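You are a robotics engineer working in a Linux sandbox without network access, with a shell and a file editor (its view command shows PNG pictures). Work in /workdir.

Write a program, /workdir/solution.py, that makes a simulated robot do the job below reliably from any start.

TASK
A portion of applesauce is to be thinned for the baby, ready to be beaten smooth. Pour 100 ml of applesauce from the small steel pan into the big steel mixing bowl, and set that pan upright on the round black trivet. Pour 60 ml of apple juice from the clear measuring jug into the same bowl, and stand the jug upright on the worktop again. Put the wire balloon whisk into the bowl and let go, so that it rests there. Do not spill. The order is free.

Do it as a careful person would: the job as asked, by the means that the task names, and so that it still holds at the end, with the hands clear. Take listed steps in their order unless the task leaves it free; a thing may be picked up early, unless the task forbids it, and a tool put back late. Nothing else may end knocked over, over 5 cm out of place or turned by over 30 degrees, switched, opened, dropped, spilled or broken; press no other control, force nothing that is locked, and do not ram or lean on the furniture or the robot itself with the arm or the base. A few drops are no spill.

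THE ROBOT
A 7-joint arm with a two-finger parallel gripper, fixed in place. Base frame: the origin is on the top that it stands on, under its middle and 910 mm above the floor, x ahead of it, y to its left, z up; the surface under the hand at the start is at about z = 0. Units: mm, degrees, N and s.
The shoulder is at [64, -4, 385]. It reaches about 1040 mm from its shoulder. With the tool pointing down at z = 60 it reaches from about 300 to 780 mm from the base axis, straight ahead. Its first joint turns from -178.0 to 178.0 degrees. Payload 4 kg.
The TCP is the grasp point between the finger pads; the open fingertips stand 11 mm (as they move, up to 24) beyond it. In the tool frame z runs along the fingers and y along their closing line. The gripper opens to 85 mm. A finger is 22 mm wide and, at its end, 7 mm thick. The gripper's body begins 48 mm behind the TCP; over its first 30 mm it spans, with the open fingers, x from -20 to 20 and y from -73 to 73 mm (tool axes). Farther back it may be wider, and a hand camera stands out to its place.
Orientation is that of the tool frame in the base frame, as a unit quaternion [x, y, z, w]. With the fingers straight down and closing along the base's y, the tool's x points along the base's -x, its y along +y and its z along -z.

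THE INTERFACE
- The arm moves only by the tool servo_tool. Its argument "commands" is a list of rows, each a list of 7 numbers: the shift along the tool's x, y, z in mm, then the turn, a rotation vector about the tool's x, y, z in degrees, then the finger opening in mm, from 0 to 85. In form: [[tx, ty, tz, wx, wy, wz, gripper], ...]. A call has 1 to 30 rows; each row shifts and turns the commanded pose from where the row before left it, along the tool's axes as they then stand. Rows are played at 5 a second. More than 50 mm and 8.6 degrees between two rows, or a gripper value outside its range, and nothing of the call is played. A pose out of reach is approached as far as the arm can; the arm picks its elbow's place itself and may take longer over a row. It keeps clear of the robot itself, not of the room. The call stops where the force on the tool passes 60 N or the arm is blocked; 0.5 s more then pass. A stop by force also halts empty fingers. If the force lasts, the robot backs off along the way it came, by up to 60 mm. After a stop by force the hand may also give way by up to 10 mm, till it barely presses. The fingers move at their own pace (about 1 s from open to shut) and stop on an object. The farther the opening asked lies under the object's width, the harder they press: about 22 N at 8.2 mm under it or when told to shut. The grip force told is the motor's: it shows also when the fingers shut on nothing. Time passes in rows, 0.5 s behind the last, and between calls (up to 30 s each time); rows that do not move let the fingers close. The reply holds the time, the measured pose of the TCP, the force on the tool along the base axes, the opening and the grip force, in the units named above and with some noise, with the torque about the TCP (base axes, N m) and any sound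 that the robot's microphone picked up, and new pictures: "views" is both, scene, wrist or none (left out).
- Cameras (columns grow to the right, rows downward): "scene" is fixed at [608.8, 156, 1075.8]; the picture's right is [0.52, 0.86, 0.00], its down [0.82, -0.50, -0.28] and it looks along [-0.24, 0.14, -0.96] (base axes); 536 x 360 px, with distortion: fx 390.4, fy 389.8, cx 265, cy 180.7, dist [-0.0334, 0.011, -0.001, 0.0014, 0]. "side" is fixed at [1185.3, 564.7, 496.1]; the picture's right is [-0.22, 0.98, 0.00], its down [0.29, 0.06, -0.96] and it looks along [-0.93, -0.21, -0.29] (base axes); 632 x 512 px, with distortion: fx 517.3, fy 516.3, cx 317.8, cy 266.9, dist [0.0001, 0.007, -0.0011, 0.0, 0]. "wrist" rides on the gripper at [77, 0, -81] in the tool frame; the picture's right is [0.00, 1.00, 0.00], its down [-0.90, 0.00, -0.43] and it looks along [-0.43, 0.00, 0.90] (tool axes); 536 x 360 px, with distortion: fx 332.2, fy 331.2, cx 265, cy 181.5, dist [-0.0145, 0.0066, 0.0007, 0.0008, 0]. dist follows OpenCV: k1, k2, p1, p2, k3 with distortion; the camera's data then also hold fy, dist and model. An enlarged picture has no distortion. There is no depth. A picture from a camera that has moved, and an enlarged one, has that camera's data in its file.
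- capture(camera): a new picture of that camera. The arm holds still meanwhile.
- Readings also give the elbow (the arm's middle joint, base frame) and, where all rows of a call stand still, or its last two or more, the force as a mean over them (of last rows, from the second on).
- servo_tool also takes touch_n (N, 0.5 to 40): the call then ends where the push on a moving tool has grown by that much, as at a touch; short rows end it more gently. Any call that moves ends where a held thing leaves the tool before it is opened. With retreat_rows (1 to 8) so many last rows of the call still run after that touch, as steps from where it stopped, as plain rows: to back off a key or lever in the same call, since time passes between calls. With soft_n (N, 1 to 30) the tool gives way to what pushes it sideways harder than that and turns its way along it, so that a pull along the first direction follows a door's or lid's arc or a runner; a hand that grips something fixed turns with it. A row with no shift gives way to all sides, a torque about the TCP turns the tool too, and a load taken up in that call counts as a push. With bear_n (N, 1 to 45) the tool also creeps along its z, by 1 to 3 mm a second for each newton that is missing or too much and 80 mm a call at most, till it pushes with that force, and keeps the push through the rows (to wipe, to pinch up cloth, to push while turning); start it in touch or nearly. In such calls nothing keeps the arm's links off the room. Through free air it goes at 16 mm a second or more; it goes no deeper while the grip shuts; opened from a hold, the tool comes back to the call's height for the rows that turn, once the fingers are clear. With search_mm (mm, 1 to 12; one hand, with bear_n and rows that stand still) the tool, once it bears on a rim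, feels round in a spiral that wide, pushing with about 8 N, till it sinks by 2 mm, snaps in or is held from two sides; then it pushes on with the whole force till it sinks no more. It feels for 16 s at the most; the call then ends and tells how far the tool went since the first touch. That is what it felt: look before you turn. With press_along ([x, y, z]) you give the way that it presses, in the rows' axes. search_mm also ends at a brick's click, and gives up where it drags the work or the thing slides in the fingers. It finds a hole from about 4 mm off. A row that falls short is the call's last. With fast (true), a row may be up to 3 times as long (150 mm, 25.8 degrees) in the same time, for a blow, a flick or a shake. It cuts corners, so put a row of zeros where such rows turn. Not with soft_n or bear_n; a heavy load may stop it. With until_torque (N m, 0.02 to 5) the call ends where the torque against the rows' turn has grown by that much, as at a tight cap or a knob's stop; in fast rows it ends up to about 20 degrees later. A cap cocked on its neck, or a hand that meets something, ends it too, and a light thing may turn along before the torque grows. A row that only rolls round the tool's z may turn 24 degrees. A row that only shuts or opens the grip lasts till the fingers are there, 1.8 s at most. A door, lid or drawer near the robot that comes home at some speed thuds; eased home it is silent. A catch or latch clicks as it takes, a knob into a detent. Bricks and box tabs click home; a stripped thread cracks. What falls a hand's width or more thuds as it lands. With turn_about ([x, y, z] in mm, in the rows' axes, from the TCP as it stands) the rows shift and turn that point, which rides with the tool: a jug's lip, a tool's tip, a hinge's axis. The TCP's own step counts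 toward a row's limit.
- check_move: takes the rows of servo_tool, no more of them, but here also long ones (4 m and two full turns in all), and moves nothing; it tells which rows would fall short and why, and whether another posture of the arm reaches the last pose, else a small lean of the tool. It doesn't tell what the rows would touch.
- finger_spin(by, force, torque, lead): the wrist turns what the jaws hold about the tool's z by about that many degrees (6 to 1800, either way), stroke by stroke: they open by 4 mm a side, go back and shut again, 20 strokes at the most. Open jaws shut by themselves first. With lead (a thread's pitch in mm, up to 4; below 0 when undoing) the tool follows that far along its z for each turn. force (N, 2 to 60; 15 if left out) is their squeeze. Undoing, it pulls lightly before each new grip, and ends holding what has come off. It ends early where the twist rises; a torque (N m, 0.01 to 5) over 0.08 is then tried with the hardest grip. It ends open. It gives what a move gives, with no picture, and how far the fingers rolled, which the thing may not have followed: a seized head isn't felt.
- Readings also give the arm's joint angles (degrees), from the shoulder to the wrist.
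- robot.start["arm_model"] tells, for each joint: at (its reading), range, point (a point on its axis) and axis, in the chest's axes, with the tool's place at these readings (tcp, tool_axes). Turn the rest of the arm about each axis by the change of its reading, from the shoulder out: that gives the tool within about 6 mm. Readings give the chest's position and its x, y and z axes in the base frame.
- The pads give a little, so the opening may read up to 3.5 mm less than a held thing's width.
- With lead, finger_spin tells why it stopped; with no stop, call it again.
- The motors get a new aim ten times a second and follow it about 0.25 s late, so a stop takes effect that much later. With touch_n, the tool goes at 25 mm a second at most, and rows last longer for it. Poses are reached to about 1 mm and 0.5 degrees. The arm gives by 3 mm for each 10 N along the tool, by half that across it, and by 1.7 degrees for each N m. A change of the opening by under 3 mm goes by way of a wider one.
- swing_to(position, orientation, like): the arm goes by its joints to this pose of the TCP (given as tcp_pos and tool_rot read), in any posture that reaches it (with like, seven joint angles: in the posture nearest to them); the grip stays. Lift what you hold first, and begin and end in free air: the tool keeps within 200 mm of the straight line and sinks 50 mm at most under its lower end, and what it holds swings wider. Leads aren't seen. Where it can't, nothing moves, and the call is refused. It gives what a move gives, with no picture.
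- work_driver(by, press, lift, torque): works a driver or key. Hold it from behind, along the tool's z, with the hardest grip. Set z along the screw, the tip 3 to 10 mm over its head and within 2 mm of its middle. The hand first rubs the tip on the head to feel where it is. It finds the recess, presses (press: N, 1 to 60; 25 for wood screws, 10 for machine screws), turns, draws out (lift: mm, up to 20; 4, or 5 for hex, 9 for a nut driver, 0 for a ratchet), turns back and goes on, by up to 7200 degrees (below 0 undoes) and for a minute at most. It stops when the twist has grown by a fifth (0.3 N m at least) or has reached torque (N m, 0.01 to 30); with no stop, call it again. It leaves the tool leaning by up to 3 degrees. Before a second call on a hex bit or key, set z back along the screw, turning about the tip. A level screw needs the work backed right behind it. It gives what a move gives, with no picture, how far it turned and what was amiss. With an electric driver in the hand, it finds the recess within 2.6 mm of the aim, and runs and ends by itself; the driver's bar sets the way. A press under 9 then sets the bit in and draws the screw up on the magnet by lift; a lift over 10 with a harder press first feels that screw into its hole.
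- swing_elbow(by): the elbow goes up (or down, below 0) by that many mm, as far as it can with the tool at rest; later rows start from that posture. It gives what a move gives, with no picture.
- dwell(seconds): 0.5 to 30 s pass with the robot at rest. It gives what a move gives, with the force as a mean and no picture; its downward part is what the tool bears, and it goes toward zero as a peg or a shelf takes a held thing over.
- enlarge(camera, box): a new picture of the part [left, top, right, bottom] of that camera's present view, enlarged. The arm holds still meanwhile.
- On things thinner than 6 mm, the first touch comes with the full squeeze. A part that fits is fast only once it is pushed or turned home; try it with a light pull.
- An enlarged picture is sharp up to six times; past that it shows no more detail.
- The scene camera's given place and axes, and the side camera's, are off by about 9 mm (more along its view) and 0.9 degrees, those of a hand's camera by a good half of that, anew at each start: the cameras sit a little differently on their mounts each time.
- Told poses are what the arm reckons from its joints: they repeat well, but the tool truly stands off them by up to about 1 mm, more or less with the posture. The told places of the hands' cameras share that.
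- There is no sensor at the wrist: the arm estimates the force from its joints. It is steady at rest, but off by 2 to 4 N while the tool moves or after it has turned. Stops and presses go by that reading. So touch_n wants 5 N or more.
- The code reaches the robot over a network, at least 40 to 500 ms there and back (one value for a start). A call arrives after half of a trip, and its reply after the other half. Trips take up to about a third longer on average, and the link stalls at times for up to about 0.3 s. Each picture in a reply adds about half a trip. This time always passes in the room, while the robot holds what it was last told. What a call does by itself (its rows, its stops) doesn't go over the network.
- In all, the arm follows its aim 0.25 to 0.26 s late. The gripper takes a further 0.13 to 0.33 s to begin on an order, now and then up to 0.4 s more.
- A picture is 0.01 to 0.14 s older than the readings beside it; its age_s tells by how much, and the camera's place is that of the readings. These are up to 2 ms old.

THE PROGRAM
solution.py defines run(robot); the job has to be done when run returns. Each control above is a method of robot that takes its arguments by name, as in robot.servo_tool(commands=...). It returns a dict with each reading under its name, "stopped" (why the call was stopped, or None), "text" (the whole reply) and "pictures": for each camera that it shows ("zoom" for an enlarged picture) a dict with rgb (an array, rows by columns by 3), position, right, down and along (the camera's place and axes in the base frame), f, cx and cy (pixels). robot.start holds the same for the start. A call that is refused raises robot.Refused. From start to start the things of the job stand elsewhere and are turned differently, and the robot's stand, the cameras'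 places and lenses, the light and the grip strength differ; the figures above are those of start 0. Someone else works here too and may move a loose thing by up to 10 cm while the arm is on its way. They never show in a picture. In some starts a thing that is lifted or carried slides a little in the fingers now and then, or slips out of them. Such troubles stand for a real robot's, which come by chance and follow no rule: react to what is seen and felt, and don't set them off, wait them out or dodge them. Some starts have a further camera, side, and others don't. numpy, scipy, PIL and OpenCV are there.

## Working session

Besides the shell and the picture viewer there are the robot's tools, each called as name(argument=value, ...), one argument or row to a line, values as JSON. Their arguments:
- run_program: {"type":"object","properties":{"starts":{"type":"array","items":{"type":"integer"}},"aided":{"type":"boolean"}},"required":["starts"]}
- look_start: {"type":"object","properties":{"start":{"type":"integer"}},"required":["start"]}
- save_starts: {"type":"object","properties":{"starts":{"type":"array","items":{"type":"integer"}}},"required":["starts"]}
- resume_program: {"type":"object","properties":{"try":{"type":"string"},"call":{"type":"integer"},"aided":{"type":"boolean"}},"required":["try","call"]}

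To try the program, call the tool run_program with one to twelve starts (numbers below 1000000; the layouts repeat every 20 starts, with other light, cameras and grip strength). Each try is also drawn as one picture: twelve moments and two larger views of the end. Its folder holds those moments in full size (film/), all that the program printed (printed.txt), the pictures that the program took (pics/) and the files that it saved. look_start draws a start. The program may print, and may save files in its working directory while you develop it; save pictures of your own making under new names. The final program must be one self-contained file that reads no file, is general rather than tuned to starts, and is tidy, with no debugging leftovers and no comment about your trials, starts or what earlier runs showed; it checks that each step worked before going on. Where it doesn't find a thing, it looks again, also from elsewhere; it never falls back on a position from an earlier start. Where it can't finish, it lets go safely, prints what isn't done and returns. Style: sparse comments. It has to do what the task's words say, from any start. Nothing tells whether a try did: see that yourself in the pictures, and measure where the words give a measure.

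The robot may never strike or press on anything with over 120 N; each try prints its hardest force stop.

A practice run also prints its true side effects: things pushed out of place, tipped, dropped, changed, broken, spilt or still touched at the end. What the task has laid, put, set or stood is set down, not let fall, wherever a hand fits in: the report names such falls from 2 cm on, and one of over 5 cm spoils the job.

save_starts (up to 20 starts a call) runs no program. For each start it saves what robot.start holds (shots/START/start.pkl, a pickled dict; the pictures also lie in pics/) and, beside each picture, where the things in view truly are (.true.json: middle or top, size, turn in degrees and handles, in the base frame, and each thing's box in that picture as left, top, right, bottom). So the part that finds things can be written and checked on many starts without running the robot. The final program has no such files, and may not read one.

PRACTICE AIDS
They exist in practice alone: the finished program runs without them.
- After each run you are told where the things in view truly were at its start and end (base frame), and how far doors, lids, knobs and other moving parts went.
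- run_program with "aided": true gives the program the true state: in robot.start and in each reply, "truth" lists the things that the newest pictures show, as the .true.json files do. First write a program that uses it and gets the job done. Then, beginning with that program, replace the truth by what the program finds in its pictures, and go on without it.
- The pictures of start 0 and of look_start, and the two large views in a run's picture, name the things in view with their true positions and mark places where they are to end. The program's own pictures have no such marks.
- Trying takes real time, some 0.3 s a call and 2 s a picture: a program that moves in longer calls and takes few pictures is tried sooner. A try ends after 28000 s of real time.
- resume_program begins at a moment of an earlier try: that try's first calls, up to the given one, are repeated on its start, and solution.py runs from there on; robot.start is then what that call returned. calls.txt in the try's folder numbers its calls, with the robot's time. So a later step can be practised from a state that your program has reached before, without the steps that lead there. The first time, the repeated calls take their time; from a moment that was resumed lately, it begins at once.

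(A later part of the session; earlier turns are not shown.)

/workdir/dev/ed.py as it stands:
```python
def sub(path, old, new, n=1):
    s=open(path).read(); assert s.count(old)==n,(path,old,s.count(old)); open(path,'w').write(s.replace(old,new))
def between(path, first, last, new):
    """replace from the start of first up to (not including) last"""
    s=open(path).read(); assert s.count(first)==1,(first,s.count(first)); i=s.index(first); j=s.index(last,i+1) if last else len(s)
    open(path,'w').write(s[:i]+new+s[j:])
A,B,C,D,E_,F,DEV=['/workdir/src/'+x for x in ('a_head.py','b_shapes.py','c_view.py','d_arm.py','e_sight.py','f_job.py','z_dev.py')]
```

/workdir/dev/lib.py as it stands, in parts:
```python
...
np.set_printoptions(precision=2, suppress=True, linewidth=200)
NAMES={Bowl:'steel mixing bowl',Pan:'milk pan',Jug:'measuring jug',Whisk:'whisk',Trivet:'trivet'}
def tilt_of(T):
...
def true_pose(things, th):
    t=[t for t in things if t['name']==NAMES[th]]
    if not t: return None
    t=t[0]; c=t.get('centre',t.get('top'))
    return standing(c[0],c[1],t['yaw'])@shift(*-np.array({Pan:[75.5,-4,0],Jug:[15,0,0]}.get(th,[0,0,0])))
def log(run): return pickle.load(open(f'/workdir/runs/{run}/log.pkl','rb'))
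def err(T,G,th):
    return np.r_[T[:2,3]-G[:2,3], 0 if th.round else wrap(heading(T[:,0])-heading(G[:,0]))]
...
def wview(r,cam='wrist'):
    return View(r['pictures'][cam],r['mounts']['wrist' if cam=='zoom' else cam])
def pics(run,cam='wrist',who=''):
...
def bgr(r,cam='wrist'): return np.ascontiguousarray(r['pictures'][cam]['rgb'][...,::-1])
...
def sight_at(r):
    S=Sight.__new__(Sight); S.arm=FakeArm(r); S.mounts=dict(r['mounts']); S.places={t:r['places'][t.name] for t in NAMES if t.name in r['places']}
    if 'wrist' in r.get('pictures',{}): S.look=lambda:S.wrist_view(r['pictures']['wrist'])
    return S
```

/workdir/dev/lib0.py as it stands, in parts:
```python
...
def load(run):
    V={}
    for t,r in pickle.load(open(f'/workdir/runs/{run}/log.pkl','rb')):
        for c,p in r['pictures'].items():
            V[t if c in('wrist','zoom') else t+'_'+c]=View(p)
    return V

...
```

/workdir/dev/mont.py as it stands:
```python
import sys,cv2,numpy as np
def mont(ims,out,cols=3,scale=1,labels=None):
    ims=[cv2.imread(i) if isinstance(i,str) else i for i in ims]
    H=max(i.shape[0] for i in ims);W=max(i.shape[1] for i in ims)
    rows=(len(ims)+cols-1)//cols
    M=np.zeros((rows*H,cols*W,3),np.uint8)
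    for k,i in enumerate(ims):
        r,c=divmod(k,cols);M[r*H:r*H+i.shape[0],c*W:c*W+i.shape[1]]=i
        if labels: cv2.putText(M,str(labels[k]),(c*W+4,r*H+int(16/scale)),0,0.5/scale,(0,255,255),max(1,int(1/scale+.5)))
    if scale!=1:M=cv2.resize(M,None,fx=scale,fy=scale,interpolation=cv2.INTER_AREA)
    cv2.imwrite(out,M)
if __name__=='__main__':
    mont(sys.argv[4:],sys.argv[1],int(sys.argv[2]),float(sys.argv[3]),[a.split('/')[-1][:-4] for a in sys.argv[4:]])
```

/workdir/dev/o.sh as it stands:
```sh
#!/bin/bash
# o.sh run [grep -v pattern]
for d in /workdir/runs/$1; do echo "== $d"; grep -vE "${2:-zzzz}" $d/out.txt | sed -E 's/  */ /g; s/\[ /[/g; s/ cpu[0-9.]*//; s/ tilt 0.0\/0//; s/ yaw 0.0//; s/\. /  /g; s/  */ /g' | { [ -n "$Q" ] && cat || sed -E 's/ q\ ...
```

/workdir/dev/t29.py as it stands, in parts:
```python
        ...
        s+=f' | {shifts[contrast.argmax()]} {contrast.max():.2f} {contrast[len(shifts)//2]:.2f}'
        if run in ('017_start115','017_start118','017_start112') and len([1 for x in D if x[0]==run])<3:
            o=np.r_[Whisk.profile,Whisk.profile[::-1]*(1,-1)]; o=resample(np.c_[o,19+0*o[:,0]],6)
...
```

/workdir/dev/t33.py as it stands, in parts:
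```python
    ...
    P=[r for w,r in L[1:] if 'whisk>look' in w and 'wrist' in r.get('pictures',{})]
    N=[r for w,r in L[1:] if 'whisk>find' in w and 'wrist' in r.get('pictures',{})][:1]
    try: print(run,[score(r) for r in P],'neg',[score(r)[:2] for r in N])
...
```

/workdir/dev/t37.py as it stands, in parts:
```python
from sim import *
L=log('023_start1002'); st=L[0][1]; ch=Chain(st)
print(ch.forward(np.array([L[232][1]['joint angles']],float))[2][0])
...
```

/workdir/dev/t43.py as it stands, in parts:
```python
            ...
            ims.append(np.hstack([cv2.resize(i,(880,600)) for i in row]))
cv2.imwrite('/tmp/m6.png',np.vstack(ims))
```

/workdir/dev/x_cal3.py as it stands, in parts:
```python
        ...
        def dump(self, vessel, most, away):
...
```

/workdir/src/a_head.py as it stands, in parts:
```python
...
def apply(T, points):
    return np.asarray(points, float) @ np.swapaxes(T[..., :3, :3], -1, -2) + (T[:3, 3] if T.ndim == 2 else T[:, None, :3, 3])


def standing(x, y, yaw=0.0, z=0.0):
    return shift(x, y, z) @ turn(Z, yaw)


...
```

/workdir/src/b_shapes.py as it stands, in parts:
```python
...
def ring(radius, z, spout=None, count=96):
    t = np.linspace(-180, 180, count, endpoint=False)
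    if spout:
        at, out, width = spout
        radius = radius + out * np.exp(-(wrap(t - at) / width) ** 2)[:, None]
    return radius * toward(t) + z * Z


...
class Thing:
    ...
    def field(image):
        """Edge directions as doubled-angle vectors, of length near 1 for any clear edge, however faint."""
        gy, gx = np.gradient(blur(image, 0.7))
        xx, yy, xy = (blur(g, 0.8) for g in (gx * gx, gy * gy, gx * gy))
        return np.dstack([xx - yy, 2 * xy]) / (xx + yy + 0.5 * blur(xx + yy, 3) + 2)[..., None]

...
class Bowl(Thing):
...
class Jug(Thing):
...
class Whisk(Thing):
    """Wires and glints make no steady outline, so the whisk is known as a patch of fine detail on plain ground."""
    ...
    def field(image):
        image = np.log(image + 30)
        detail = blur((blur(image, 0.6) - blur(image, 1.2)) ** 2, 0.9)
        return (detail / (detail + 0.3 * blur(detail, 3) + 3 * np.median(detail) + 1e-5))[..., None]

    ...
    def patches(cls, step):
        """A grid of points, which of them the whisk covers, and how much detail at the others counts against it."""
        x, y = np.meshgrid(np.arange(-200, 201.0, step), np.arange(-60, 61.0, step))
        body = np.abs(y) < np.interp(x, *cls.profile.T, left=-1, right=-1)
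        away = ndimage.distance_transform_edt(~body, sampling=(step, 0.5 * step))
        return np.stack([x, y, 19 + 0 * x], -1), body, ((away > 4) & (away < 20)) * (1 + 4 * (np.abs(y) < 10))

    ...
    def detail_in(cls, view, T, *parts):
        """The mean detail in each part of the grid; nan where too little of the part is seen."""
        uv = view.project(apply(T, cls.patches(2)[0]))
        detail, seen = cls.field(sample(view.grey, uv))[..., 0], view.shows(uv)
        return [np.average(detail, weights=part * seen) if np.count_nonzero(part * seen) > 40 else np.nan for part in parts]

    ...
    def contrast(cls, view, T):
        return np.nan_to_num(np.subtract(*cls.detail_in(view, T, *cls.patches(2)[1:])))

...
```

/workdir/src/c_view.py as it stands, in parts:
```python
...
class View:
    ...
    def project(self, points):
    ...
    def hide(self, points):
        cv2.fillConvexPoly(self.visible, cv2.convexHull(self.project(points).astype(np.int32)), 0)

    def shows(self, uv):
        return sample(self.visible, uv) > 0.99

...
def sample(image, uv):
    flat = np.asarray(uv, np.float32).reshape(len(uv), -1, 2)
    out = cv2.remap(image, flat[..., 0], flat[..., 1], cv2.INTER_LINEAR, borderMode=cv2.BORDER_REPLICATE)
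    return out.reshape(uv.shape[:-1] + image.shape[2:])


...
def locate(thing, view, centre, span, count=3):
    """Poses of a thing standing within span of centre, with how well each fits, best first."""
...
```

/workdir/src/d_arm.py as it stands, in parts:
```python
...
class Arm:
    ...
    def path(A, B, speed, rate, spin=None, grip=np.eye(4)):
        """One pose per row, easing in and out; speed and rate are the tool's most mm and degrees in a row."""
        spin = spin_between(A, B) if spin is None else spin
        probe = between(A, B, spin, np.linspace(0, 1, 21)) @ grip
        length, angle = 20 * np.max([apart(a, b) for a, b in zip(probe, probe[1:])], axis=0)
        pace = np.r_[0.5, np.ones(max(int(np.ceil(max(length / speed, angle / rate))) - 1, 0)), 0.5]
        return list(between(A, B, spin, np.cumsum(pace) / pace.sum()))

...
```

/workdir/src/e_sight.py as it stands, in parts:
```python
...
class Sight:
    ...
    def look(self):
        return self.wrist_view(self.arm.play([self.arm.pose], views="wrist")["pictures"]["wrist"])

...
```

```bash
cd /workdir; sh dev/o.sh '024_start*' ' lid moved|find mixing|find triv|let_go|calibrate' | sed 's/array//g; s/np.float64//g' | cut -c1-150
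```

```text
== /workdir/runs/024_start1002
 locate 0 [(([519., 430.]), -88, 1.01), (([579., -238.]), 86, 0.62), (([287., 867.]), 92, 0.52)]
 locate 10 [(([-55., 233.]), 38, 0.68), (([63., 307.]), -154, 0.67), (([-59., 269.]), 12, 0.61)]
PLACE (155.53614602549294, -20.58605922034663)
 locate 14 [(([509., 412.]), -92, 0.87), (([579., 466.]), 84, 0.41), (([509., 466.]), -90, 0.17)]
 #14 t54 find whisk err [-0.7 -7.6 -0 ] yaw -2.0
 #18 t63 recheck whisk err [-1.7 -7.6 -0 ] yaw -2.0
 #20 t66 recheck whisk err [-2.7 -7.5 -0 ] yaw -2.0
 #22 t72 take whisk pitch 90 err [-1.7 -7.5 -0 ] gap 20.9 F 28.2
BACK
 locate 29 [(([466., 372.]), -96, 0.89), (([572., 412.]), -90, 0.2), (([572., 392.]), 90, 0.19)]
 #29 t86 find whisk err [-1.2 -5.6 0 ] yaw -2.0
 #32 t94 recheck whisk err [-1.2 -5.6 0 ] yaw -2.0
 #34 t97 recheck whisk err [-2.2 -5.5 0 ] yaw -2.0
 #36 t102 take whisk pitch 90 err [-2.2 -5.5 0 ] gap 20.9 F 27.8
 locate 43 [(([510., 400.]), -98, 0.93), (([630., 518.]), -178, 0.49), (([578., 360.]), -86, 0.31)]
 #43 t116 find whisk err [-1.9 -6.1 0 ] yaw -2.0
PLACE (143.2724153481179, 90.11116073069145)
 locate 47 [(([510., 400.]), -98, 0.91), (([634., 518.]), -178, 0.52), (([580., 354.]), -84, 0.35)]
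 #47 t128 find whisk err [-1.9 -6.1 0 ] yaw -2.0
 #50 t135 recheck whisk err [-1.9 -6.1 0 ] yaw -2.0
 #52 t138 recheck whisk err [-2.9 -6 0 ] yaw -2.0
 #54 t143 take whisk pitch 74 err [-2.9 -6 0 ] yaw -0.0 gap 20.3 F 28.0
BACK
 locate 61 [(([454., 479.]), -94, 0.84), (([572., 473.]), 86, 0.34), (([380., 443.]), -50, 0.27)]
 #61 t159 find whisk err [-0.9 -6.7 0 ]
 #64 t174 recheck whisk err [-0.9 -6.7 0 ]
 #66 t177 recheck whisk err [-0.9 -6.7 0 ]
 #68 t182 take whisk pitch 78 err [-1.9 -6.7 -0 ] yaw 1.0 gap 20.9 F 27.9
 locate 75 [(([517., 475.]), -96, 0.94), (([611., 363.]), -178, 0.56), (([585., 487.]), 88, 0.41)]
 #75 t203 find whisk err [0.4 -6.1 0 ] yaw -1.0
end 75 202.7
== /workdir/runs/024_start1006
 locate 0 [(([518., 433.]), -88, 0.9), (([-223., 736.]), 174, 0.7), (([578., 763.]), -88, 0.41)]
 locate 10 [(([-55., 236.]), 36, 0.66), (([-49., 272.]), 14, 0.59), (([75., 312.]), -156, 0.54)]
PLACE (151.8483231222017, -24.607194935509217)
 locate 14 [(([508., 411.]), -92, 1.0), (([438., 371.]), -48, 0.33), (([582., 455.]), 88, 0.23)]
 #14 t53 find whisk err [-2.1 -8.9 -0 ] yaw -2.0
 #18 t61 recheck whisk err [-2.1 -8.9 -0 ] yaw -2.0
 #20 t65 recheck whisk err [-2.1 -8.9 -0 ] yaw -2.0
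 !! #22 t70 whisk moved [510 420 27.] -90.0 -> [507 420 27.] -91.0 tilt 0
 #22 t70 take whisk pitch 70 err [0.9 -8.9 -0 ] yaw -1.0 gap 51.3 F 34.1
BACK
 locate 29 [(([460., 368.]), -86, 0.95), (([566., 472.]), -94, 0.26), (([566., 374.]), 94, 0.22)]
 #29 t86 find whisk err [-0.2 -5.1 0 ] yaw -1.0
 #32 t103 recheck whisk err [-0.2 -5.1 0 ] yaw -1.0
 #34 t106 recheck whisk err [-0.2 -5.1 0 ] yaw -1.0
 #36 t112 take whisk pitch 78 err [1.8 -5.1 0 ] gap 54.8 F 34.5
 locate 43 [(([502., 429.]), -88, 0.98), (([582., 539.]), -86, 0.39), (([578., 283.]), -88, 0.36)]
 #43 t128 find whisk err [-3.1 -9.7 0 ] yaw -2.0
PLACE (157.857814334995, 60.22340027771086)
 locate 47 [(([504., 429.]), -86, 1.0), (([582., 535.]), -86, 0.41), (([576., 279.]), -88, 0.33)]
 #47 t140 find whisk err [-1.1 -9.7 0 ]
 #50 t150 recheck whisk err [-0.1 -9.6 0 ]
 #52 t153 recheck whisk err [-0.1 -9.6 0 ]
 #54 t159 take whisk pitch 74 err [-0.1 -9.6 0 ] gap 20.3 F 35.2
BACK
 locate 61 [(([468., 450.]), -88, 0.72), (([572., 302.]), -84, 0.42), (([458., 590.]), -76, 0.31)]
 locate 62 [(([575., 754.]), 90, 0.66), (([-64., 850.]), 84, 0.53), (([278., 814.]), 94, 0.43)]
 locate 64 [(([691., 748.]), 180, 0.46), (([619., 856.]), -86, 0.36), (([565., 904.]), -94, 0.22)]
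 locate 66 [(([470., 456.]), -86, 0.61), (([442., 456.]), -66, 0.5)]
 locate 68 [(([470., 452.]), -88, 0.76), (([570., 460.]), -86, 0.49), (([574., 354.]), 86, 0.3)]
 locate 69 [(([473., 451.]), -82, 0.67), (([-226., 724.]), 174, 0.65), (([569., 754.]), 84, 0.45)]
 locate 71 [(([467., 453.]), -90, 0.71), (([457., 595.]), -74, 0.36), (([567., 399.]), 94, 0.19)]
 locate 73 [(([572., 150.]), 84, 0.35), (([572., -168.]), 86, 0.33)]
 locate 74 [(([473., 448.]), -82, 0.68), (([554., -359.]), -100, 0.66), (([569., 757.]), 84, 0.45)]
 locate 76 [(([469., 452.]), -88, 0.78), (([597., 450.]), -96, 0.42), (([553., 362.]), 6, 0.41)]
 locate 78 [(([702., -403.]), 176, 0.66), (([568., -401.]), -96, 0.54), (([628., -301.]), -90, 0.53)]
 locate 80 [(([576., -397.]), -92, 0.55), (([824., -397.]), 174, 0.41), (([850., -397.]), 176, 0.25)]
 locate 82 [(([470., -533.]), 178, 0.56), (([470., -475.]), 2, 0.42), (([712., -389.]), 176, 0.42)]
 locate 84 [(([245., 275.]), 142, 0.43), (([-167., 1003.]), 88, 0.26)]
 locate 85 [(([473., 451.]), -82, 0.68), (([-226., 724.]), 174, 0.62), (([569., 757.]), 84, 0.45)]
 locate 87 [(([467., 453.]), -90, 0.73), (([573., 455.]), -86, 0.27), (([567., 403.]), 94, 0.21)]
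 locate 89 [(([776., -363.]), -176, 0.21)]
back: the whisk was not found
end 89 289.4
== /workdir/runs/024_start1007
 locate 0 [(([518., 418.]), -90, 1.02), (([583., 853.]), 84, 0.67), (([606., 859.]), 98, 0.66)]
 locate 10 [(([-53., 235.]), 36, 0.65), (([61., 305.]), -154, 0.63), (([-59., 267.]), 14, 0.6)]
PLACE (143.41057383343053, -32.481913379731814)
 locate 14 [(([506., 412.]), -92, 0.97), (([578., 456.]), 84, 0.52), (([578., 380.]), -84, 0.35)]
 #14 t58 find whisk err [-4 -8.2 -0 ] yaw -2.0
 #18 t68 recheck whisk err [-4 -8.2 -0 ] yaw -2.0
 #20 t72 recheck whisk err [-4 -8.2 -0 ] yaw -2.0
 !! #22 t77 whisk moved [510 420 27.] -90.0 -> [506 420 27.] -92.0 tilt 0
 #22 t77 take whisk pitch 70 err [-0 -8.2 -0 ] gap 51.1 F 30.7
BACK
 locate 29 [(([452., 359.]), -92, 0.86), (([602., 505.]), 96, 0.27), (([562., 479.]), -94, 0.26)]
 #29 t94 find whisk err [-0.8 -6.8 -0 ]
 #32 t111 recheck whisk err [-1.8 -6.8 -0 ]
 #34 t115 recheck whisk err [-2.8 -6.7 -0 ]
 #36 t120 take whisk pitch 66 err [-0.8 -6.7 -0 ] gap 54.4 F 30.4
 locate 43 [(([502., 415.]), -94, 1.0), (([582., 519.]), -86, 0.36), (([580., 265.]), -88, 0.3)]
 #43 t138 find whisk err [-5.2 -4.3 0 ] yaw -2.0
PLACE (138.4343424862982, 62.16156341683714)
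 locate 47 [(([504., 415.]), -94, 1.0), (([582., 519.]), -86, 0.39), (([578., 265.]), -88, 0.29)]
 #47 t150 find whisk err [-3.2 -4.3 0 ] yaw -2.0
 #50 t162 recheck whisk err [-3.2 -4.3 0 ] yaw -2.0
 #52 t165 recheck whisk err [-3.2 -4.3 0 ] yaw -2.0
 #54 t171 take whisk pitch 90 err [-2.2 -5.3 0 ] gap 20.8 F 30.9
BACK
 locate 61 [(([447., 449.]), -90, 0.96), (([571., 517.]), 84, 0.34), (([573., 447.]), 86, 0.31)]
 #61 t187 find whisk err [-1.1 -7.2 0 ] yaw -1.0
 #64 t196 recheck whisk err [-1.1 -7.2 0 ] yaw -1.0
 #66 t199 recheck whisk err [-1.1 -7.2 0 ] yaw -1.0
 #68 t205 take whisk pitch 90 err [-1.1 -7.2 -0 ] gap 20.4 F 30.9
 locate 75 [(([505., 448.]), -92, 0.99), (([579., 490.]), 86, 0.2), (([581., 414.]), 86, 0.11)]
 #75 t220 find whisk err [-2.9 -7.8 -0 ] yaw -2.0
end 75 219.9
== /workdir/runs/024_start1008
 locate 0 [(([524., 466.]), -88, 1.01), (([-238., 82.]), -146, 0.01)]
 locate 10 [(([68., 360.]), -154, 0.7), (([-52., 320.]), 14, 0.5), (([-118., 202.]), -58, 0.48)]
PLACE (153.15159659429494, -39.43439424544687)
 locate 14 [(([508., 464.]), -92, 0.91), (([624., 588.]), -176, 0.43), (([578., 494.]), 84, 0.41)]
 #14 t53 find whisk err [-2 -5.9 -0 ] yaw -2.0
 #18 t71 recheck whisk err [-1 -5.9 -0 ] yaw -2.0
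 #20 t74 recheck whisk err [-0 -6 -0.] yaw -2.0
 #22 t79 take whisk pitch 80 err [2 -6 0.] yaw -1.0 gap 53.2 F 35.4
BACK
 locate 29 [(([459., 405.]), -92, 0.91), (([565., 521.]), -94, 0.21), (([565., 417.]), 94, 0.19)]
 #29 t94 find whisk err [-3 -2.2 -0 ] yaw -3.0
 #32 t102 recheck whisk err [-2 -2.3 -0 ] yaw -3.0
 #34 t106 recheck whisk err [0 -2.4 -0 ] yaw -3.0
 #36 t111 take whisk pitch 78 err [2 -2.4 -0 ] yaw -2.0 gap 55.5 F 36.0
 locate 43 [(([507., 460.]), -92, 1.04), (([607., 348.]), -176, 0.62), (([439., 420.]), -50, 0.24)]
 #43 t130 find whisk err [-3.1 -6.3 -0 ] yaw -2.0
PLACE (140.86143391423525, 22.56541823504734)
 locate 47 [(([509., 460.]), -92, 1.0), (([605., 348.]), -178, 0.59), (([543., 330.]), 114, 0.4)]
 #47 t148 find whisk err [-1.1 -6.3 -0 ] yaw -2.0
 #50 t158 recheck whisk err [-2.1 -6.3 -0 ] yaw -2.0
 #52 t161 recheck whisk err [-1.1 -6.3 -0 ] yaw -2.0
 #54 t166 take whisk pitch 49 err [0.9 -7.3 0 ] yaw -1.0 tilt 0.0/1 gap 50.5 F 35.2
BACK
 locate 61 [(([447., 465.]), -90, 0.84), (([573., 491.]), 84, 0.35), (([571., 533.]), -82, 0.3)]
 #61 t182 find whisk err [-1.1 -5.1 0 ] yaw -2.0
 #64 t189 recheck whisk err [-1.1 -5.1 0 ] yaw -2.0
 #66 t193 recheck whisk err [-1.1 -5.1 0 ] yaw -2.0
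 !! #68 t198 whisk moved [448 470 27.] -88.0 -> [445 470 27.] -89.0 tilt 1
 #68 t198 take whisk pitch 49 err [1.9 -5.1 0 ] yaw -1.0 tilt 0.0/1 gap 51.3 F 35.5
 locate 75 [(([503., 470.]), -90, 0.96), (([579., 498.]), 88, 0.21), (([581., 438.]), 88, 0.09)]
 #75 t214 find whisk err [-2.9 -5.1 0 ] yaw -1.0
end 75 213.8
== /workdir/runs/024_start1011
 locate 0 [(([-142., -263.]), -86, 0.75), (([278., 829.]), 94, 0.69), (([575., 853.]), -84, 0.49)]
 locate 10 [(([-54., 236.]), 36, 0.68), (([72., 312.]), -154, 0.59), (([-56., 270.]), 14, 0.59)]
PLACE (151.87096780369671, -33.15031804428496)
 locate 14 [(([184., 979.]), -138, 0.64), (([162., 707.]), -104, 0.53), (([180., 857.]), 96, 0.41)]
 locate 15 [(([-145., -266.]), -86, 0.73), (([170., 367.]), -122, 0.56), (([572., 859.]), -84, 0.5)]
 locate 17 [(([124., 333.]), -156, 0.41), (([134., 507.]), 134, 0.26), (([52., 517.]), 84, 0.25)]
 locate 19 [(([532., 392.]), -86, 0.96), (([396., 802.]), -94, 0.71)]
 locate 21 [(([532., 384.]), -88, 1.03), (([574., 358.]), -110, 0.49), (([596., 432.]), 96, 0.49)]
 #21 t75 find whisk err [-3.7 -6.8 0 ] yaw -2.0
 #25 t92 recheck whisk err [-2.7 -6.8 0 ] yaw -2.0
 #27 t95 recheck whisk err [-2.7 -6.8 0 ] yaw -2.0
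 !! #29 t100 whisk moved [536 391 27.] -86.0 -> [533 392 27.] -87.0 tilt 0
 #29 t100 take whisk pitch 74 err [0.3 -7.8 0 ] yaw -1.0 gap 53.2 F 41.5
BACK
 locate 36 [(([461., 361.]), -92, 0.87), (([611., 421.]), -88, 0.31), (([565., 467.]), -94, 0.27)]
 #36 t114 find whisk err [-1 -4.2 -0 ] yaw -1.0
 #39 t121 recheck whisk err [-1 -4.2 -0 ] yaw -1.0
 #41 t124 recheck whisk err [-1 -4.2 -0 ] yaw -1.0
 #43 t130 take whisk pitch 78 err [0 -4.2 -0 ] yaw -1.0 tilt 0.0/1 gap 55.2 F 41.3
 locate 50 [(([506., 409.]), -92, 0.99), (([582., 517.]), -86, 0.41), (([578., 269.]), -88, 0.3)]
 #50 t144 find whisk err [-1.9 -9 -0 ] yaw -1.0
PLACE (147.08064586805273, 79.58447783395445)
 locate 54 [(([506., 409.]), -92, 0.99), (([582., 515.]), -86, 0.43), (([576., 279.]), -88, 0.17)]
 #54 t155 find whisk err [-1.9 -9 -0 ] yaw -1.0
 #57 t166 recheck whisk err [-0.9 -9 -0 ] yaw -1.0
 #59 t169 recheck whisk err [-0.9 -9 -0 ] yaw -1.0
 #61 t174 take whisk pitch 74 err [-2.9 -8 -0 ] gap 20.4 F 43.0
BACK
 locate 68 [(([458., 471.]), -88, 0.98), (([572., 455.]), -86, 0.51), (([538., 373.]), 176, 0.19)]
 #68 t189 find whisk err [0.3 -5.9 0 ]
 #71 t203 recheck whisk err [0.3 -5.9 0 ]
 #73 t206 recheck whisk err [0.3 -5.9 0 ]
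 #75 t211 take whisk pitch 78 err [-0.7 -5.9 0 ] yaw 1.0 gap 20.8 F 42.2
 locate 82 [(([505., 471.]), -90, 0.98), (([575., 323.]), -86, 0.43), (([579., 569.]), -86, 0.41)]
 #82 t228 find whisk err [-0.9 -8.3 0 ] yaw -1.0
end 82 227.5
```

```bash
cd /workdir/dev; cat > t47.py <<'EOF'
from lib import *
ims=[]
for run,n,T in (('024_start1006',61,standing(468,450,-88)),('024_start1006',14,standing(508,411,-92)),('024_start1008',10,standing(68,360,-154)),('024_start1002',10,standing(-55,233,38))):
    r=log(run)[n][1]; S=sight_at(r); v=S.look(); v.hide(apply(S.places[Bowl],ring(Bowl.radius+8,Bowl.height)))
    P,body,around=Whisk.patches(2); uv=v.project(apply(T,P))
    g=sample(v.grey,uv); f=Whisk.field(g)[...,0]*v.shows(uv)
    st=np.vstack([g,255*f,40*around+255*body]); st=cv2.cvtColor(cv2.resize(st.astype(np.uint8),(536,488)),cv2.COLOR_GRAY2BGR)
    ims.append(np.vstack([bgr(r),st]))
    x,y,_=np.moveaxis(P,-1,0)
    parts = [x < -80, np.abs(x + 50) < 30, np.abs(x - 10) < 30] + [(x > 60) & (np.abs(y - k) < 8) for k in (-17, 0, 17)]
    print(Whisk.contrast(v,T),np.array(Whisk.detail_in(v,T,*(body&parts))),np.array(Whisk.detail_in(v, T, *[(around > 1) & (k * x > 150) for k in (-1, 1)])))
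cv2.imwrite('/tmp/m6.png',np.hstack(ims))
EOF
python3 t47.py
```

```text
0.4142784743031138 [0.7  0.69 0.62 0.57 0.62 0.7 ] [0.45 0.09]
0.49198576521633425 [0.7  0.69 0.66 0.68 0.63 0.67] [0.13 0.07]
0.32432691264805796 [0.48 0.69 0.69 0.7  0.52 0.61] [ nan 0.12]
0.3167848397882338 [0.51 0.42 0.5  0.63 0.59 0.41] [0.01 0.1 ]
```

View /tmp/m6.png

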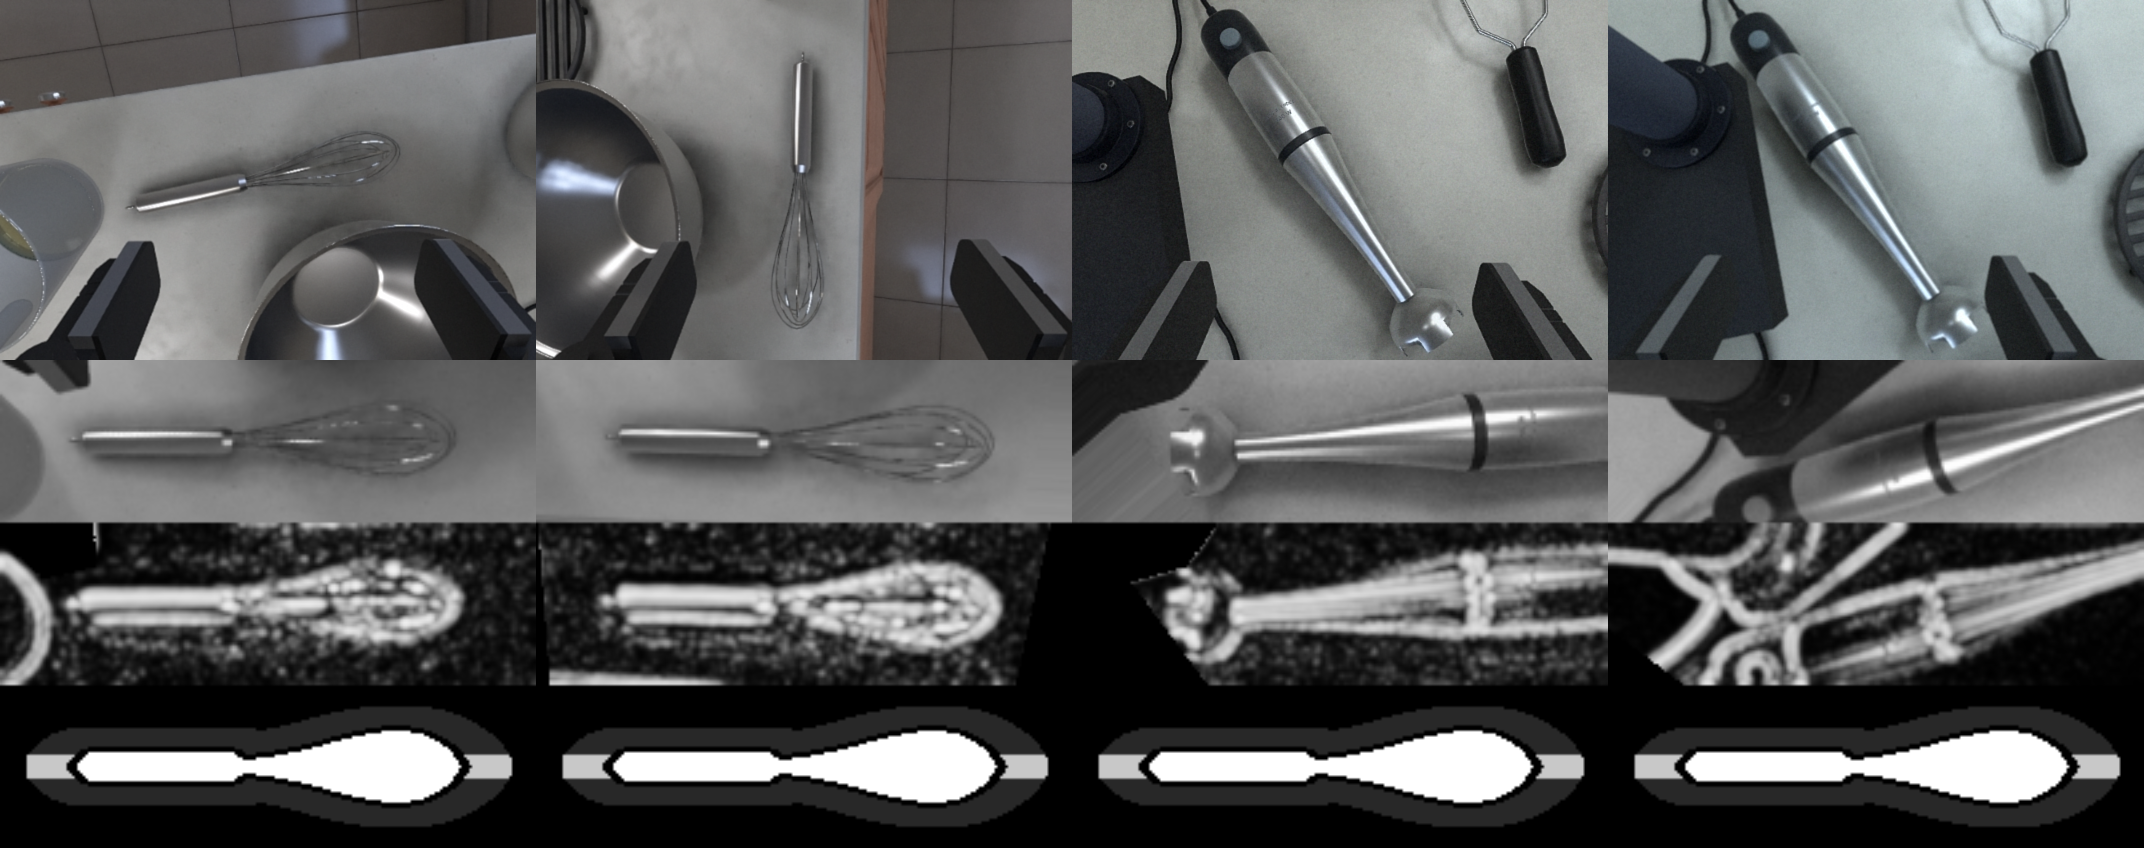

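```bash
cd /workdir/dev; cat > t48.py <<'EOF'
from lib import *
import os
P,body,around=Whisk.patches(2); x,y,_=np.moveaxis(P,-1,0)
parts = [x < -80, np.abs(x + 50) < 30, np.abs(x - 10) < 30] + [(x > 60) & (np.abs(y - k) < 8) for k in (-17, 0, 17)]
rows=[]; ctx={}
def confirm(view,T,score):
    p=np.nanmin(Whisk.detail_in(view, T, *(body & parts)) + [0.6])
    ends=Whisk.detail_in(view, T, *[(around > 1) & (k * x > 150) for k in (-1, 1)])
    fl=Whisk.detail_in(view,T,*[(around>0)&(s*y>0)&(np.abs(x-c)<35) for s in (-1,1) for c in (-110,-40,30,100)])
    G=ctx['G']; e=err(T,G,Whisk); true=np.hypot(*e[:2])<(35 if ctx['cam']=='scene' else 22) and abs(e[2])<12
    rows.append((ctx['run'],ctx['n'],ctx['cam'],true,T[:2,3],score,p,np.array(ends),np.reshape(fl,(2,4))))
    return T,score
Whisk.confirm=staticmethod(confirm)
for d in sorted(glob.glob('/workdir/runs/01[5-9]*')+glob.glob('/workdir/runs/02[0134]*'))[int(sys.argv[1])::2]:
    run=os.path.basename(d)
    if not os.path.exists(d+'/log.pkl'): continue
    L=log(run); G=None
    for n,(w,r) in enumerate(L):
        t=[t for t in r.get('truth',[]) if t['name']=='whisk']
        if t: G=true_pose(t,Whisk) if t[0]['centre'][2]<40 else None
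        if n and G is not None and 'wrist' in r.get('pictures',{}) and 'look_at' in w and ('whisk>find' in w or run[:3]=='024') and 'mixing bowl' in r['places']:
            S=sight_at(r); v=S.look()
            if v.eye[2]>420: continue
            v.hide(apply(S.places[Bowl],ring(Bowl.radius+8,Bowl.height)))
            c=v.eye+v.axes[:,2]*(20-v.eye[2])/v.axes[2,2]; ctx.update(run=run,n=n,G=G,cam='wrist')
            locate(Whisk,v,c*(1,1,0),150)
pickle.dump(rows,open(f'/tmp/wh{sys.argv[1]}.pkl','wb'))
EOF
export OMP_NUM_THREADS=1 OPENBLAS_NUM_THREADS=1; (python3 t48.py 0 & python3 t48.py 1; wait)
cat > t49.py <<'EOF'
import pickle,numpy as np,warnings
warnings.simplefilter('ignore'); np.set_printoptions(precision=2,suppress=True,linewidth=200)
R=pickle.load(open('/tmp/wh0.pkl','rb'))+pickle.load(open('/tmp/wh1.pkl','rb'))
n=lambda a:np.nan_to_num(a,nan=.2)
F={'old':lambda s,p,e,f:s+p-n(e).mean(),
'flank':lambda s,p,e,f:s+p-n(e).mean()-n(f).max(1).min(),
'flank,minend':lambda s,p,e,f:s+p-n(e).min()-n(f).max(1).min(),
'flank,halfend':lambda s,p,e,f:s+p-.5*n(e).mean()-n(f).max(1).min(),
'pair':lambda s,p,e,f:s+p-n(e).min()-n(f).min(0).max(),
'2p':lambda s,p,e,f:s+2*p-n(e).min()-n(f).max(1).min()}
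for k,f in F.items():
    T=sorted((round(float(f(*r[5:])),2),r[0][:3]+r[0][9:],r[1]) for r in R if r[3]); N=sorted(((round(float(f(*r[5:])),2),r[0][:3]+r[0][9:],r[1],tuple(map(int,r[4]))) for r in R if not r[3]),reverse=True)
    print(k,len(T),len(N)); print('  ',T[:6]); print('  ',N[:6])
EOF
python3 t49.py
```

```text
old 86 229
   [(0.68, '0231002', 231), (0.7, '0231002', 207), (0.7, '0241006', 71), (0.7, '0241006', 87), (0.71, '0241006', 61), (0.74, '0231002', 193)]
   [(0.72, '017115', 216, (638, 380)), (0.7, '0241008', 10, (67, 360)), (0.68, '017115', 192, (638, 382)), (0.67, '0241011', 10, (-55, 235)), (0.67, '0241006', 10, (-54, 236)), (0.67, '017115', 156, (645, 382))]
flank 86 229
   [(0.27, '0231002', 231), (0.36, '0231002', 172), (0.4, '0231002', 224), (0.41, '0231002', 207), (0.42, '0241006', 61), (0.45, '0231002', 193)]
   [(0.47, '017115', 156, (645, 382)), (0.46, '017115', 192, (638, 382)), (0.45, '0231011', 143, (578, 409)), (0.45, '017115', 216, (638, 380)), (0.44, '0241011', 68, (572, 455)), (0.42, '0241006', 82, (470, -533))]
flank,minend 86 229
   [(0.3, '0231002', 231), (0.38, '0231002', 172), (0.42, '0231002', 224), (0.46, '0231002', 207), (0.48, '0231002', 186), (0.48, '0231002', 189)]
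   [(0.53, '017115', 192, (638, 382)), (0.53, '017115', 156, (645, 382)), (0.52, '017115', 216, (638, 380)), (0.51, '0241011', 68, (572, 455)), (0.48, '0241006', 82, (470, -533)), (0.48, '0231011', 143, (578, 409))]
flank,halfend 86 229
   [(0.35, '0231002', 231), (0.45, '0231002', 172), (0.47, '0231002', 224), (0.49, '0231002', 207), (0.51, '0231002', 189), (0.52, '0231002', 193)]
   [(0.56, '0231011', 143, (578, 409)), (0.54, '017115', 156, (645, 382)), (0.52, '017115', 216, (638, 380)), (0.52, '017115', 192, (638, 382)), (0.51, '0231002', 219, (569, -129)), (0.5, '0241011', 68, (572, 455))]
pair 86 229
   [(0.51, '0231002', 231), (0.54, '0231002', 217), (0.57, '0231002', 182), (0.57, '0231002', 203), (0.57, '0231002', 207), (0.57, '0231002', 224)]
   [(0.53, '017115', 192, (638, 382)), (0.53, '017115', 156, (645, 382)), (0.52, '017115', 216, (638, 380)), (0.51, '0241011', 68, (572, 455)), (0.5, '017110', 175, (579, 423)), (0.48, '0241006', 82, (470, -533))]
2p 86 229
   [(0.77, '0231002', 231), (0.88, '0231002', 207), (0.89, '0231002', 224), (0.93, '0231002', 172), (0.95, '0231002', 193), (0.98, '0231002', 189)]
   [(1.02, '017110', 175, (579, 423)), (1.0, '017115', 216, (638, 380)), (0.98, '017115', 192, (638, 382)), (0.97, '017115', 156, (645, 382)), (0.94, '0231010', 165, (571, 422)), (0.93, '0241011', 10, (-55, 269))]
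```

```bash
cd /workdir/dev; python3 - <<'EOF'
from ed import *
sub('t48.py',"            c=v.eye+","            if Jug in S.places: v.hide(apply(S.places[Jug],np.concatenate([ring(r+12,z,count=24)+x0*X for x0,r,*zs in Jug.posts for z in zs])))\n            c=v.eye+")
sub('t49.py',"T[:6]","T[:9]")
sub('t49.py',"'2p':","'nan.1':lambda s,p,e,f:s+p-np.nan_to_num(e,nan=.12).mean(),\n'mix':lambda s,p,e,f:s+p-np.nan_to_num(e,nan=.15).mean()-.5*n(f).min(0).max(),\n'2p':")
EOF
export OMP_NUM_THREADS=1 OPENBLAS_NUM_THREADS=1; (python3 t48.py 0 & python3 t48.py 1; wait); python3 t49.py
cat > t47.py <<'EOF'
from lib import *
ims=[]
for run,n,T in (('023_start1002',231,standing(461,382,-93)),('023_start1002',207,standing(461,382,-93)),('017_start115',216,None),('024_start1011',68,None)):
    r=log(run)[n][1]; S=sight_at(r); v=S.look(); v.hide(apply(S.places[Bowl],ring(Bowl.radius+8,Bowl.height)))
    if T is None: T=locate(Whisk,v,np.array([638,380,0.]) if n==216 else np.array([572,455,0.]),20)[0][0]
    P,body,around=Whisk.patches(2); uv=v.project(apply(T,P))
    g=sample(v.grey,uv); f=Whisk.field(g)[...,0]*v.shows(uv)
    st=np.vstack([g,255*f]); st=cv2.cvtColor(cv2.resize(st.astype(np.uint8),(536,326)),cv2.COLOR_GRAY2BGR)
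    ims.append(np.vstack([bgr(r),st]))
cv2.imwrite('/tmp/m6.png',np.hstack(ims))
EOF
python3 t47.py
```

```text
old 86 229
   [(0.69, '0231002', 231), (0.71, '0231002', 207), (0.75, '0231002', 193), (0.75, '0231002', 224), (0.77, '0231002', 203), (0.78, '0231002', 217), (0.79, '0231002', 186), (0.8, '0231002', 172), (0.8, '0231002', 182)]
   [(0.72, '017115', 216, (638, 380)), (0.7, '0241008', 10, (67, 360)), (0.68, '017115', 192, (638, 382)), (0.67, '0241011', 10, (-55, 235)), (0.67, '0241006', 10, (-54, 236)), (0.67, '017115', 156, (645, 382))]
flank 86 229
   [(0.28, '0231002', 231), (0.37, '0231002', 172), (0.41, '0231002', 224), (0.42, '0231002', 207), (0.45, '0231002', 193), (0.46, '0231002', 189), (0.47, '0231002', 186), (0.48, '0231002', 160), (0.48, '0231002', 203)]
   [(0.47, '017115', 156, (645, 382)), (0.46, '017115', 192, (638, 382)), (0.45, '0231011', 143, (578, 409)), (0.45, '017115', 216, (638, 380)), (0.44, '0241011', 68, (572, 455)), (0.42, '0241006', 82, (470, -533))]
flank,minend 86 229
   [(0.31, '0231002', 231), (0.39, '0231002', 172), (0.43, '0231002', 224), (0.47, '0231002', 207), (0.48, '0231002', 189), (0.49, '0231002', 186), (0.49, '0231002', 203), (0.51, '0231002', 193), (0.52, '0231002', 182)]
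   [(0.53, '017115', 192, (638, 382)), (0.53, '017115', 156, (645, 382)), (0.52, '017115', 216, (638, 380)), (0.51, '0241011', 68, (572, 455)), (0.48, '0241006', 82, (470, -533)), (0.48, '0231011', 143, (578, 409))]
flank,halfend 86 229
   [(0.36, '0231002', 231), (0.46, '0231002', 172), (0.47, '0231002', 224), (0.49, '0231002', 207), (0.52, '0231002', 189), (0.53, '0231002', 186), (0.53, '0231002', 193), (0.54, '0231002', 203), (0.56, '0231002', 160)]
   [(0.56, '0231011', 143, (578, 409)), (0.54, '017115', 156, (645, 382)), (0.52, '017115', 216, (638, 380)), (0.52, '017115', 192, (638, 382)), (0.51, '0231002', 219, (569, -129)), (0.5, '0241011', 68, (572, 455))]
pair 86 229
   [(0.51, '0231002', 231), (0.55, '0231002', 203), (0.56, '0231002', 217), (0.57, '0231002', 224), (0.57, '0241002', 14), (0.58, '0231002', 207), (0.59, '0231002', 182), (0.6, '0231002', 186), (0.6, '0241002', 61)]
   [(0.53, '017115', 192, (638, 382)), (0.53, '017115', 156, (645, 382)), (0.52, '017115', 216, (638, 380)), (0.51, '0241011', 68, (572, 455)), (0.5, '017110', 175, (579, 423)), (0.48, '0241006', 82, (470, -533))]
nan.1 86 229
   [(0.69, '0231002', 231), (0.75, '0231002', 207), (0.75, '0231002', 224), (0.77, '0231002', 203), (0.78, '0231002', 217), (0.79, '0231002', 186), (0.79, '0231002', 193), (0.8, '0231002', 182), (0.81, '0231002', 189)]
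   [(0.76, '017115', 216, (638, 380)), (0.74, '0241008', 10, (67, 360)), (0.72, '017115', 192, (638, 382)), (0.71, '017115', 156, (645, 382)), (0.7, '0241002', 10, (66, 308)), (0.7, '021126', 136, (618, 409))]
mix 86 229
   [(0.59, '0231002', 231), (0.64, '0231002', 207), (0.65, '0231002', 224), (0.66, '0231002', 203), (0.67, '0231002', 217), (0.68, '0231002', 186), (0.69, '0231002', 160), (0.69, '0231002', 182), (0.69, '0231002', 193)]
   [(0.61, '017115', 216, (638, 380)), (0.6, '017115', 192, (638, 382)), (0.6, '017115', 156, (645, 382)), (0.58, '0241008', 10, (67, 360)), (0.57, '0241002', 10, (66, 308)), (0.54, '0241007', 10, (62, 306))]
2p 86 229
   [(0.77, '0231002', 231), (0.89, '0231002', 207), (0.9, '0231002', 224), (0.94, '0231002', 172), (0.95, '0231002', 193), (0.96, '0231002', 203), (0.98, '0231002', 189), (1.0, '0231002', 186), (1.0, '0231002', 217)]
   [(1.02, '017110', 175, (579, 423)), (1.0, '017115', 216, (638, 380)), (0.98, '017115', 192, (638, 382)), (0.97, '017115', 156, (645, 382)), (0.94, '0231010', 165, (571, 422)), (0.93, '0241011', 10, (-55, 269))]
```

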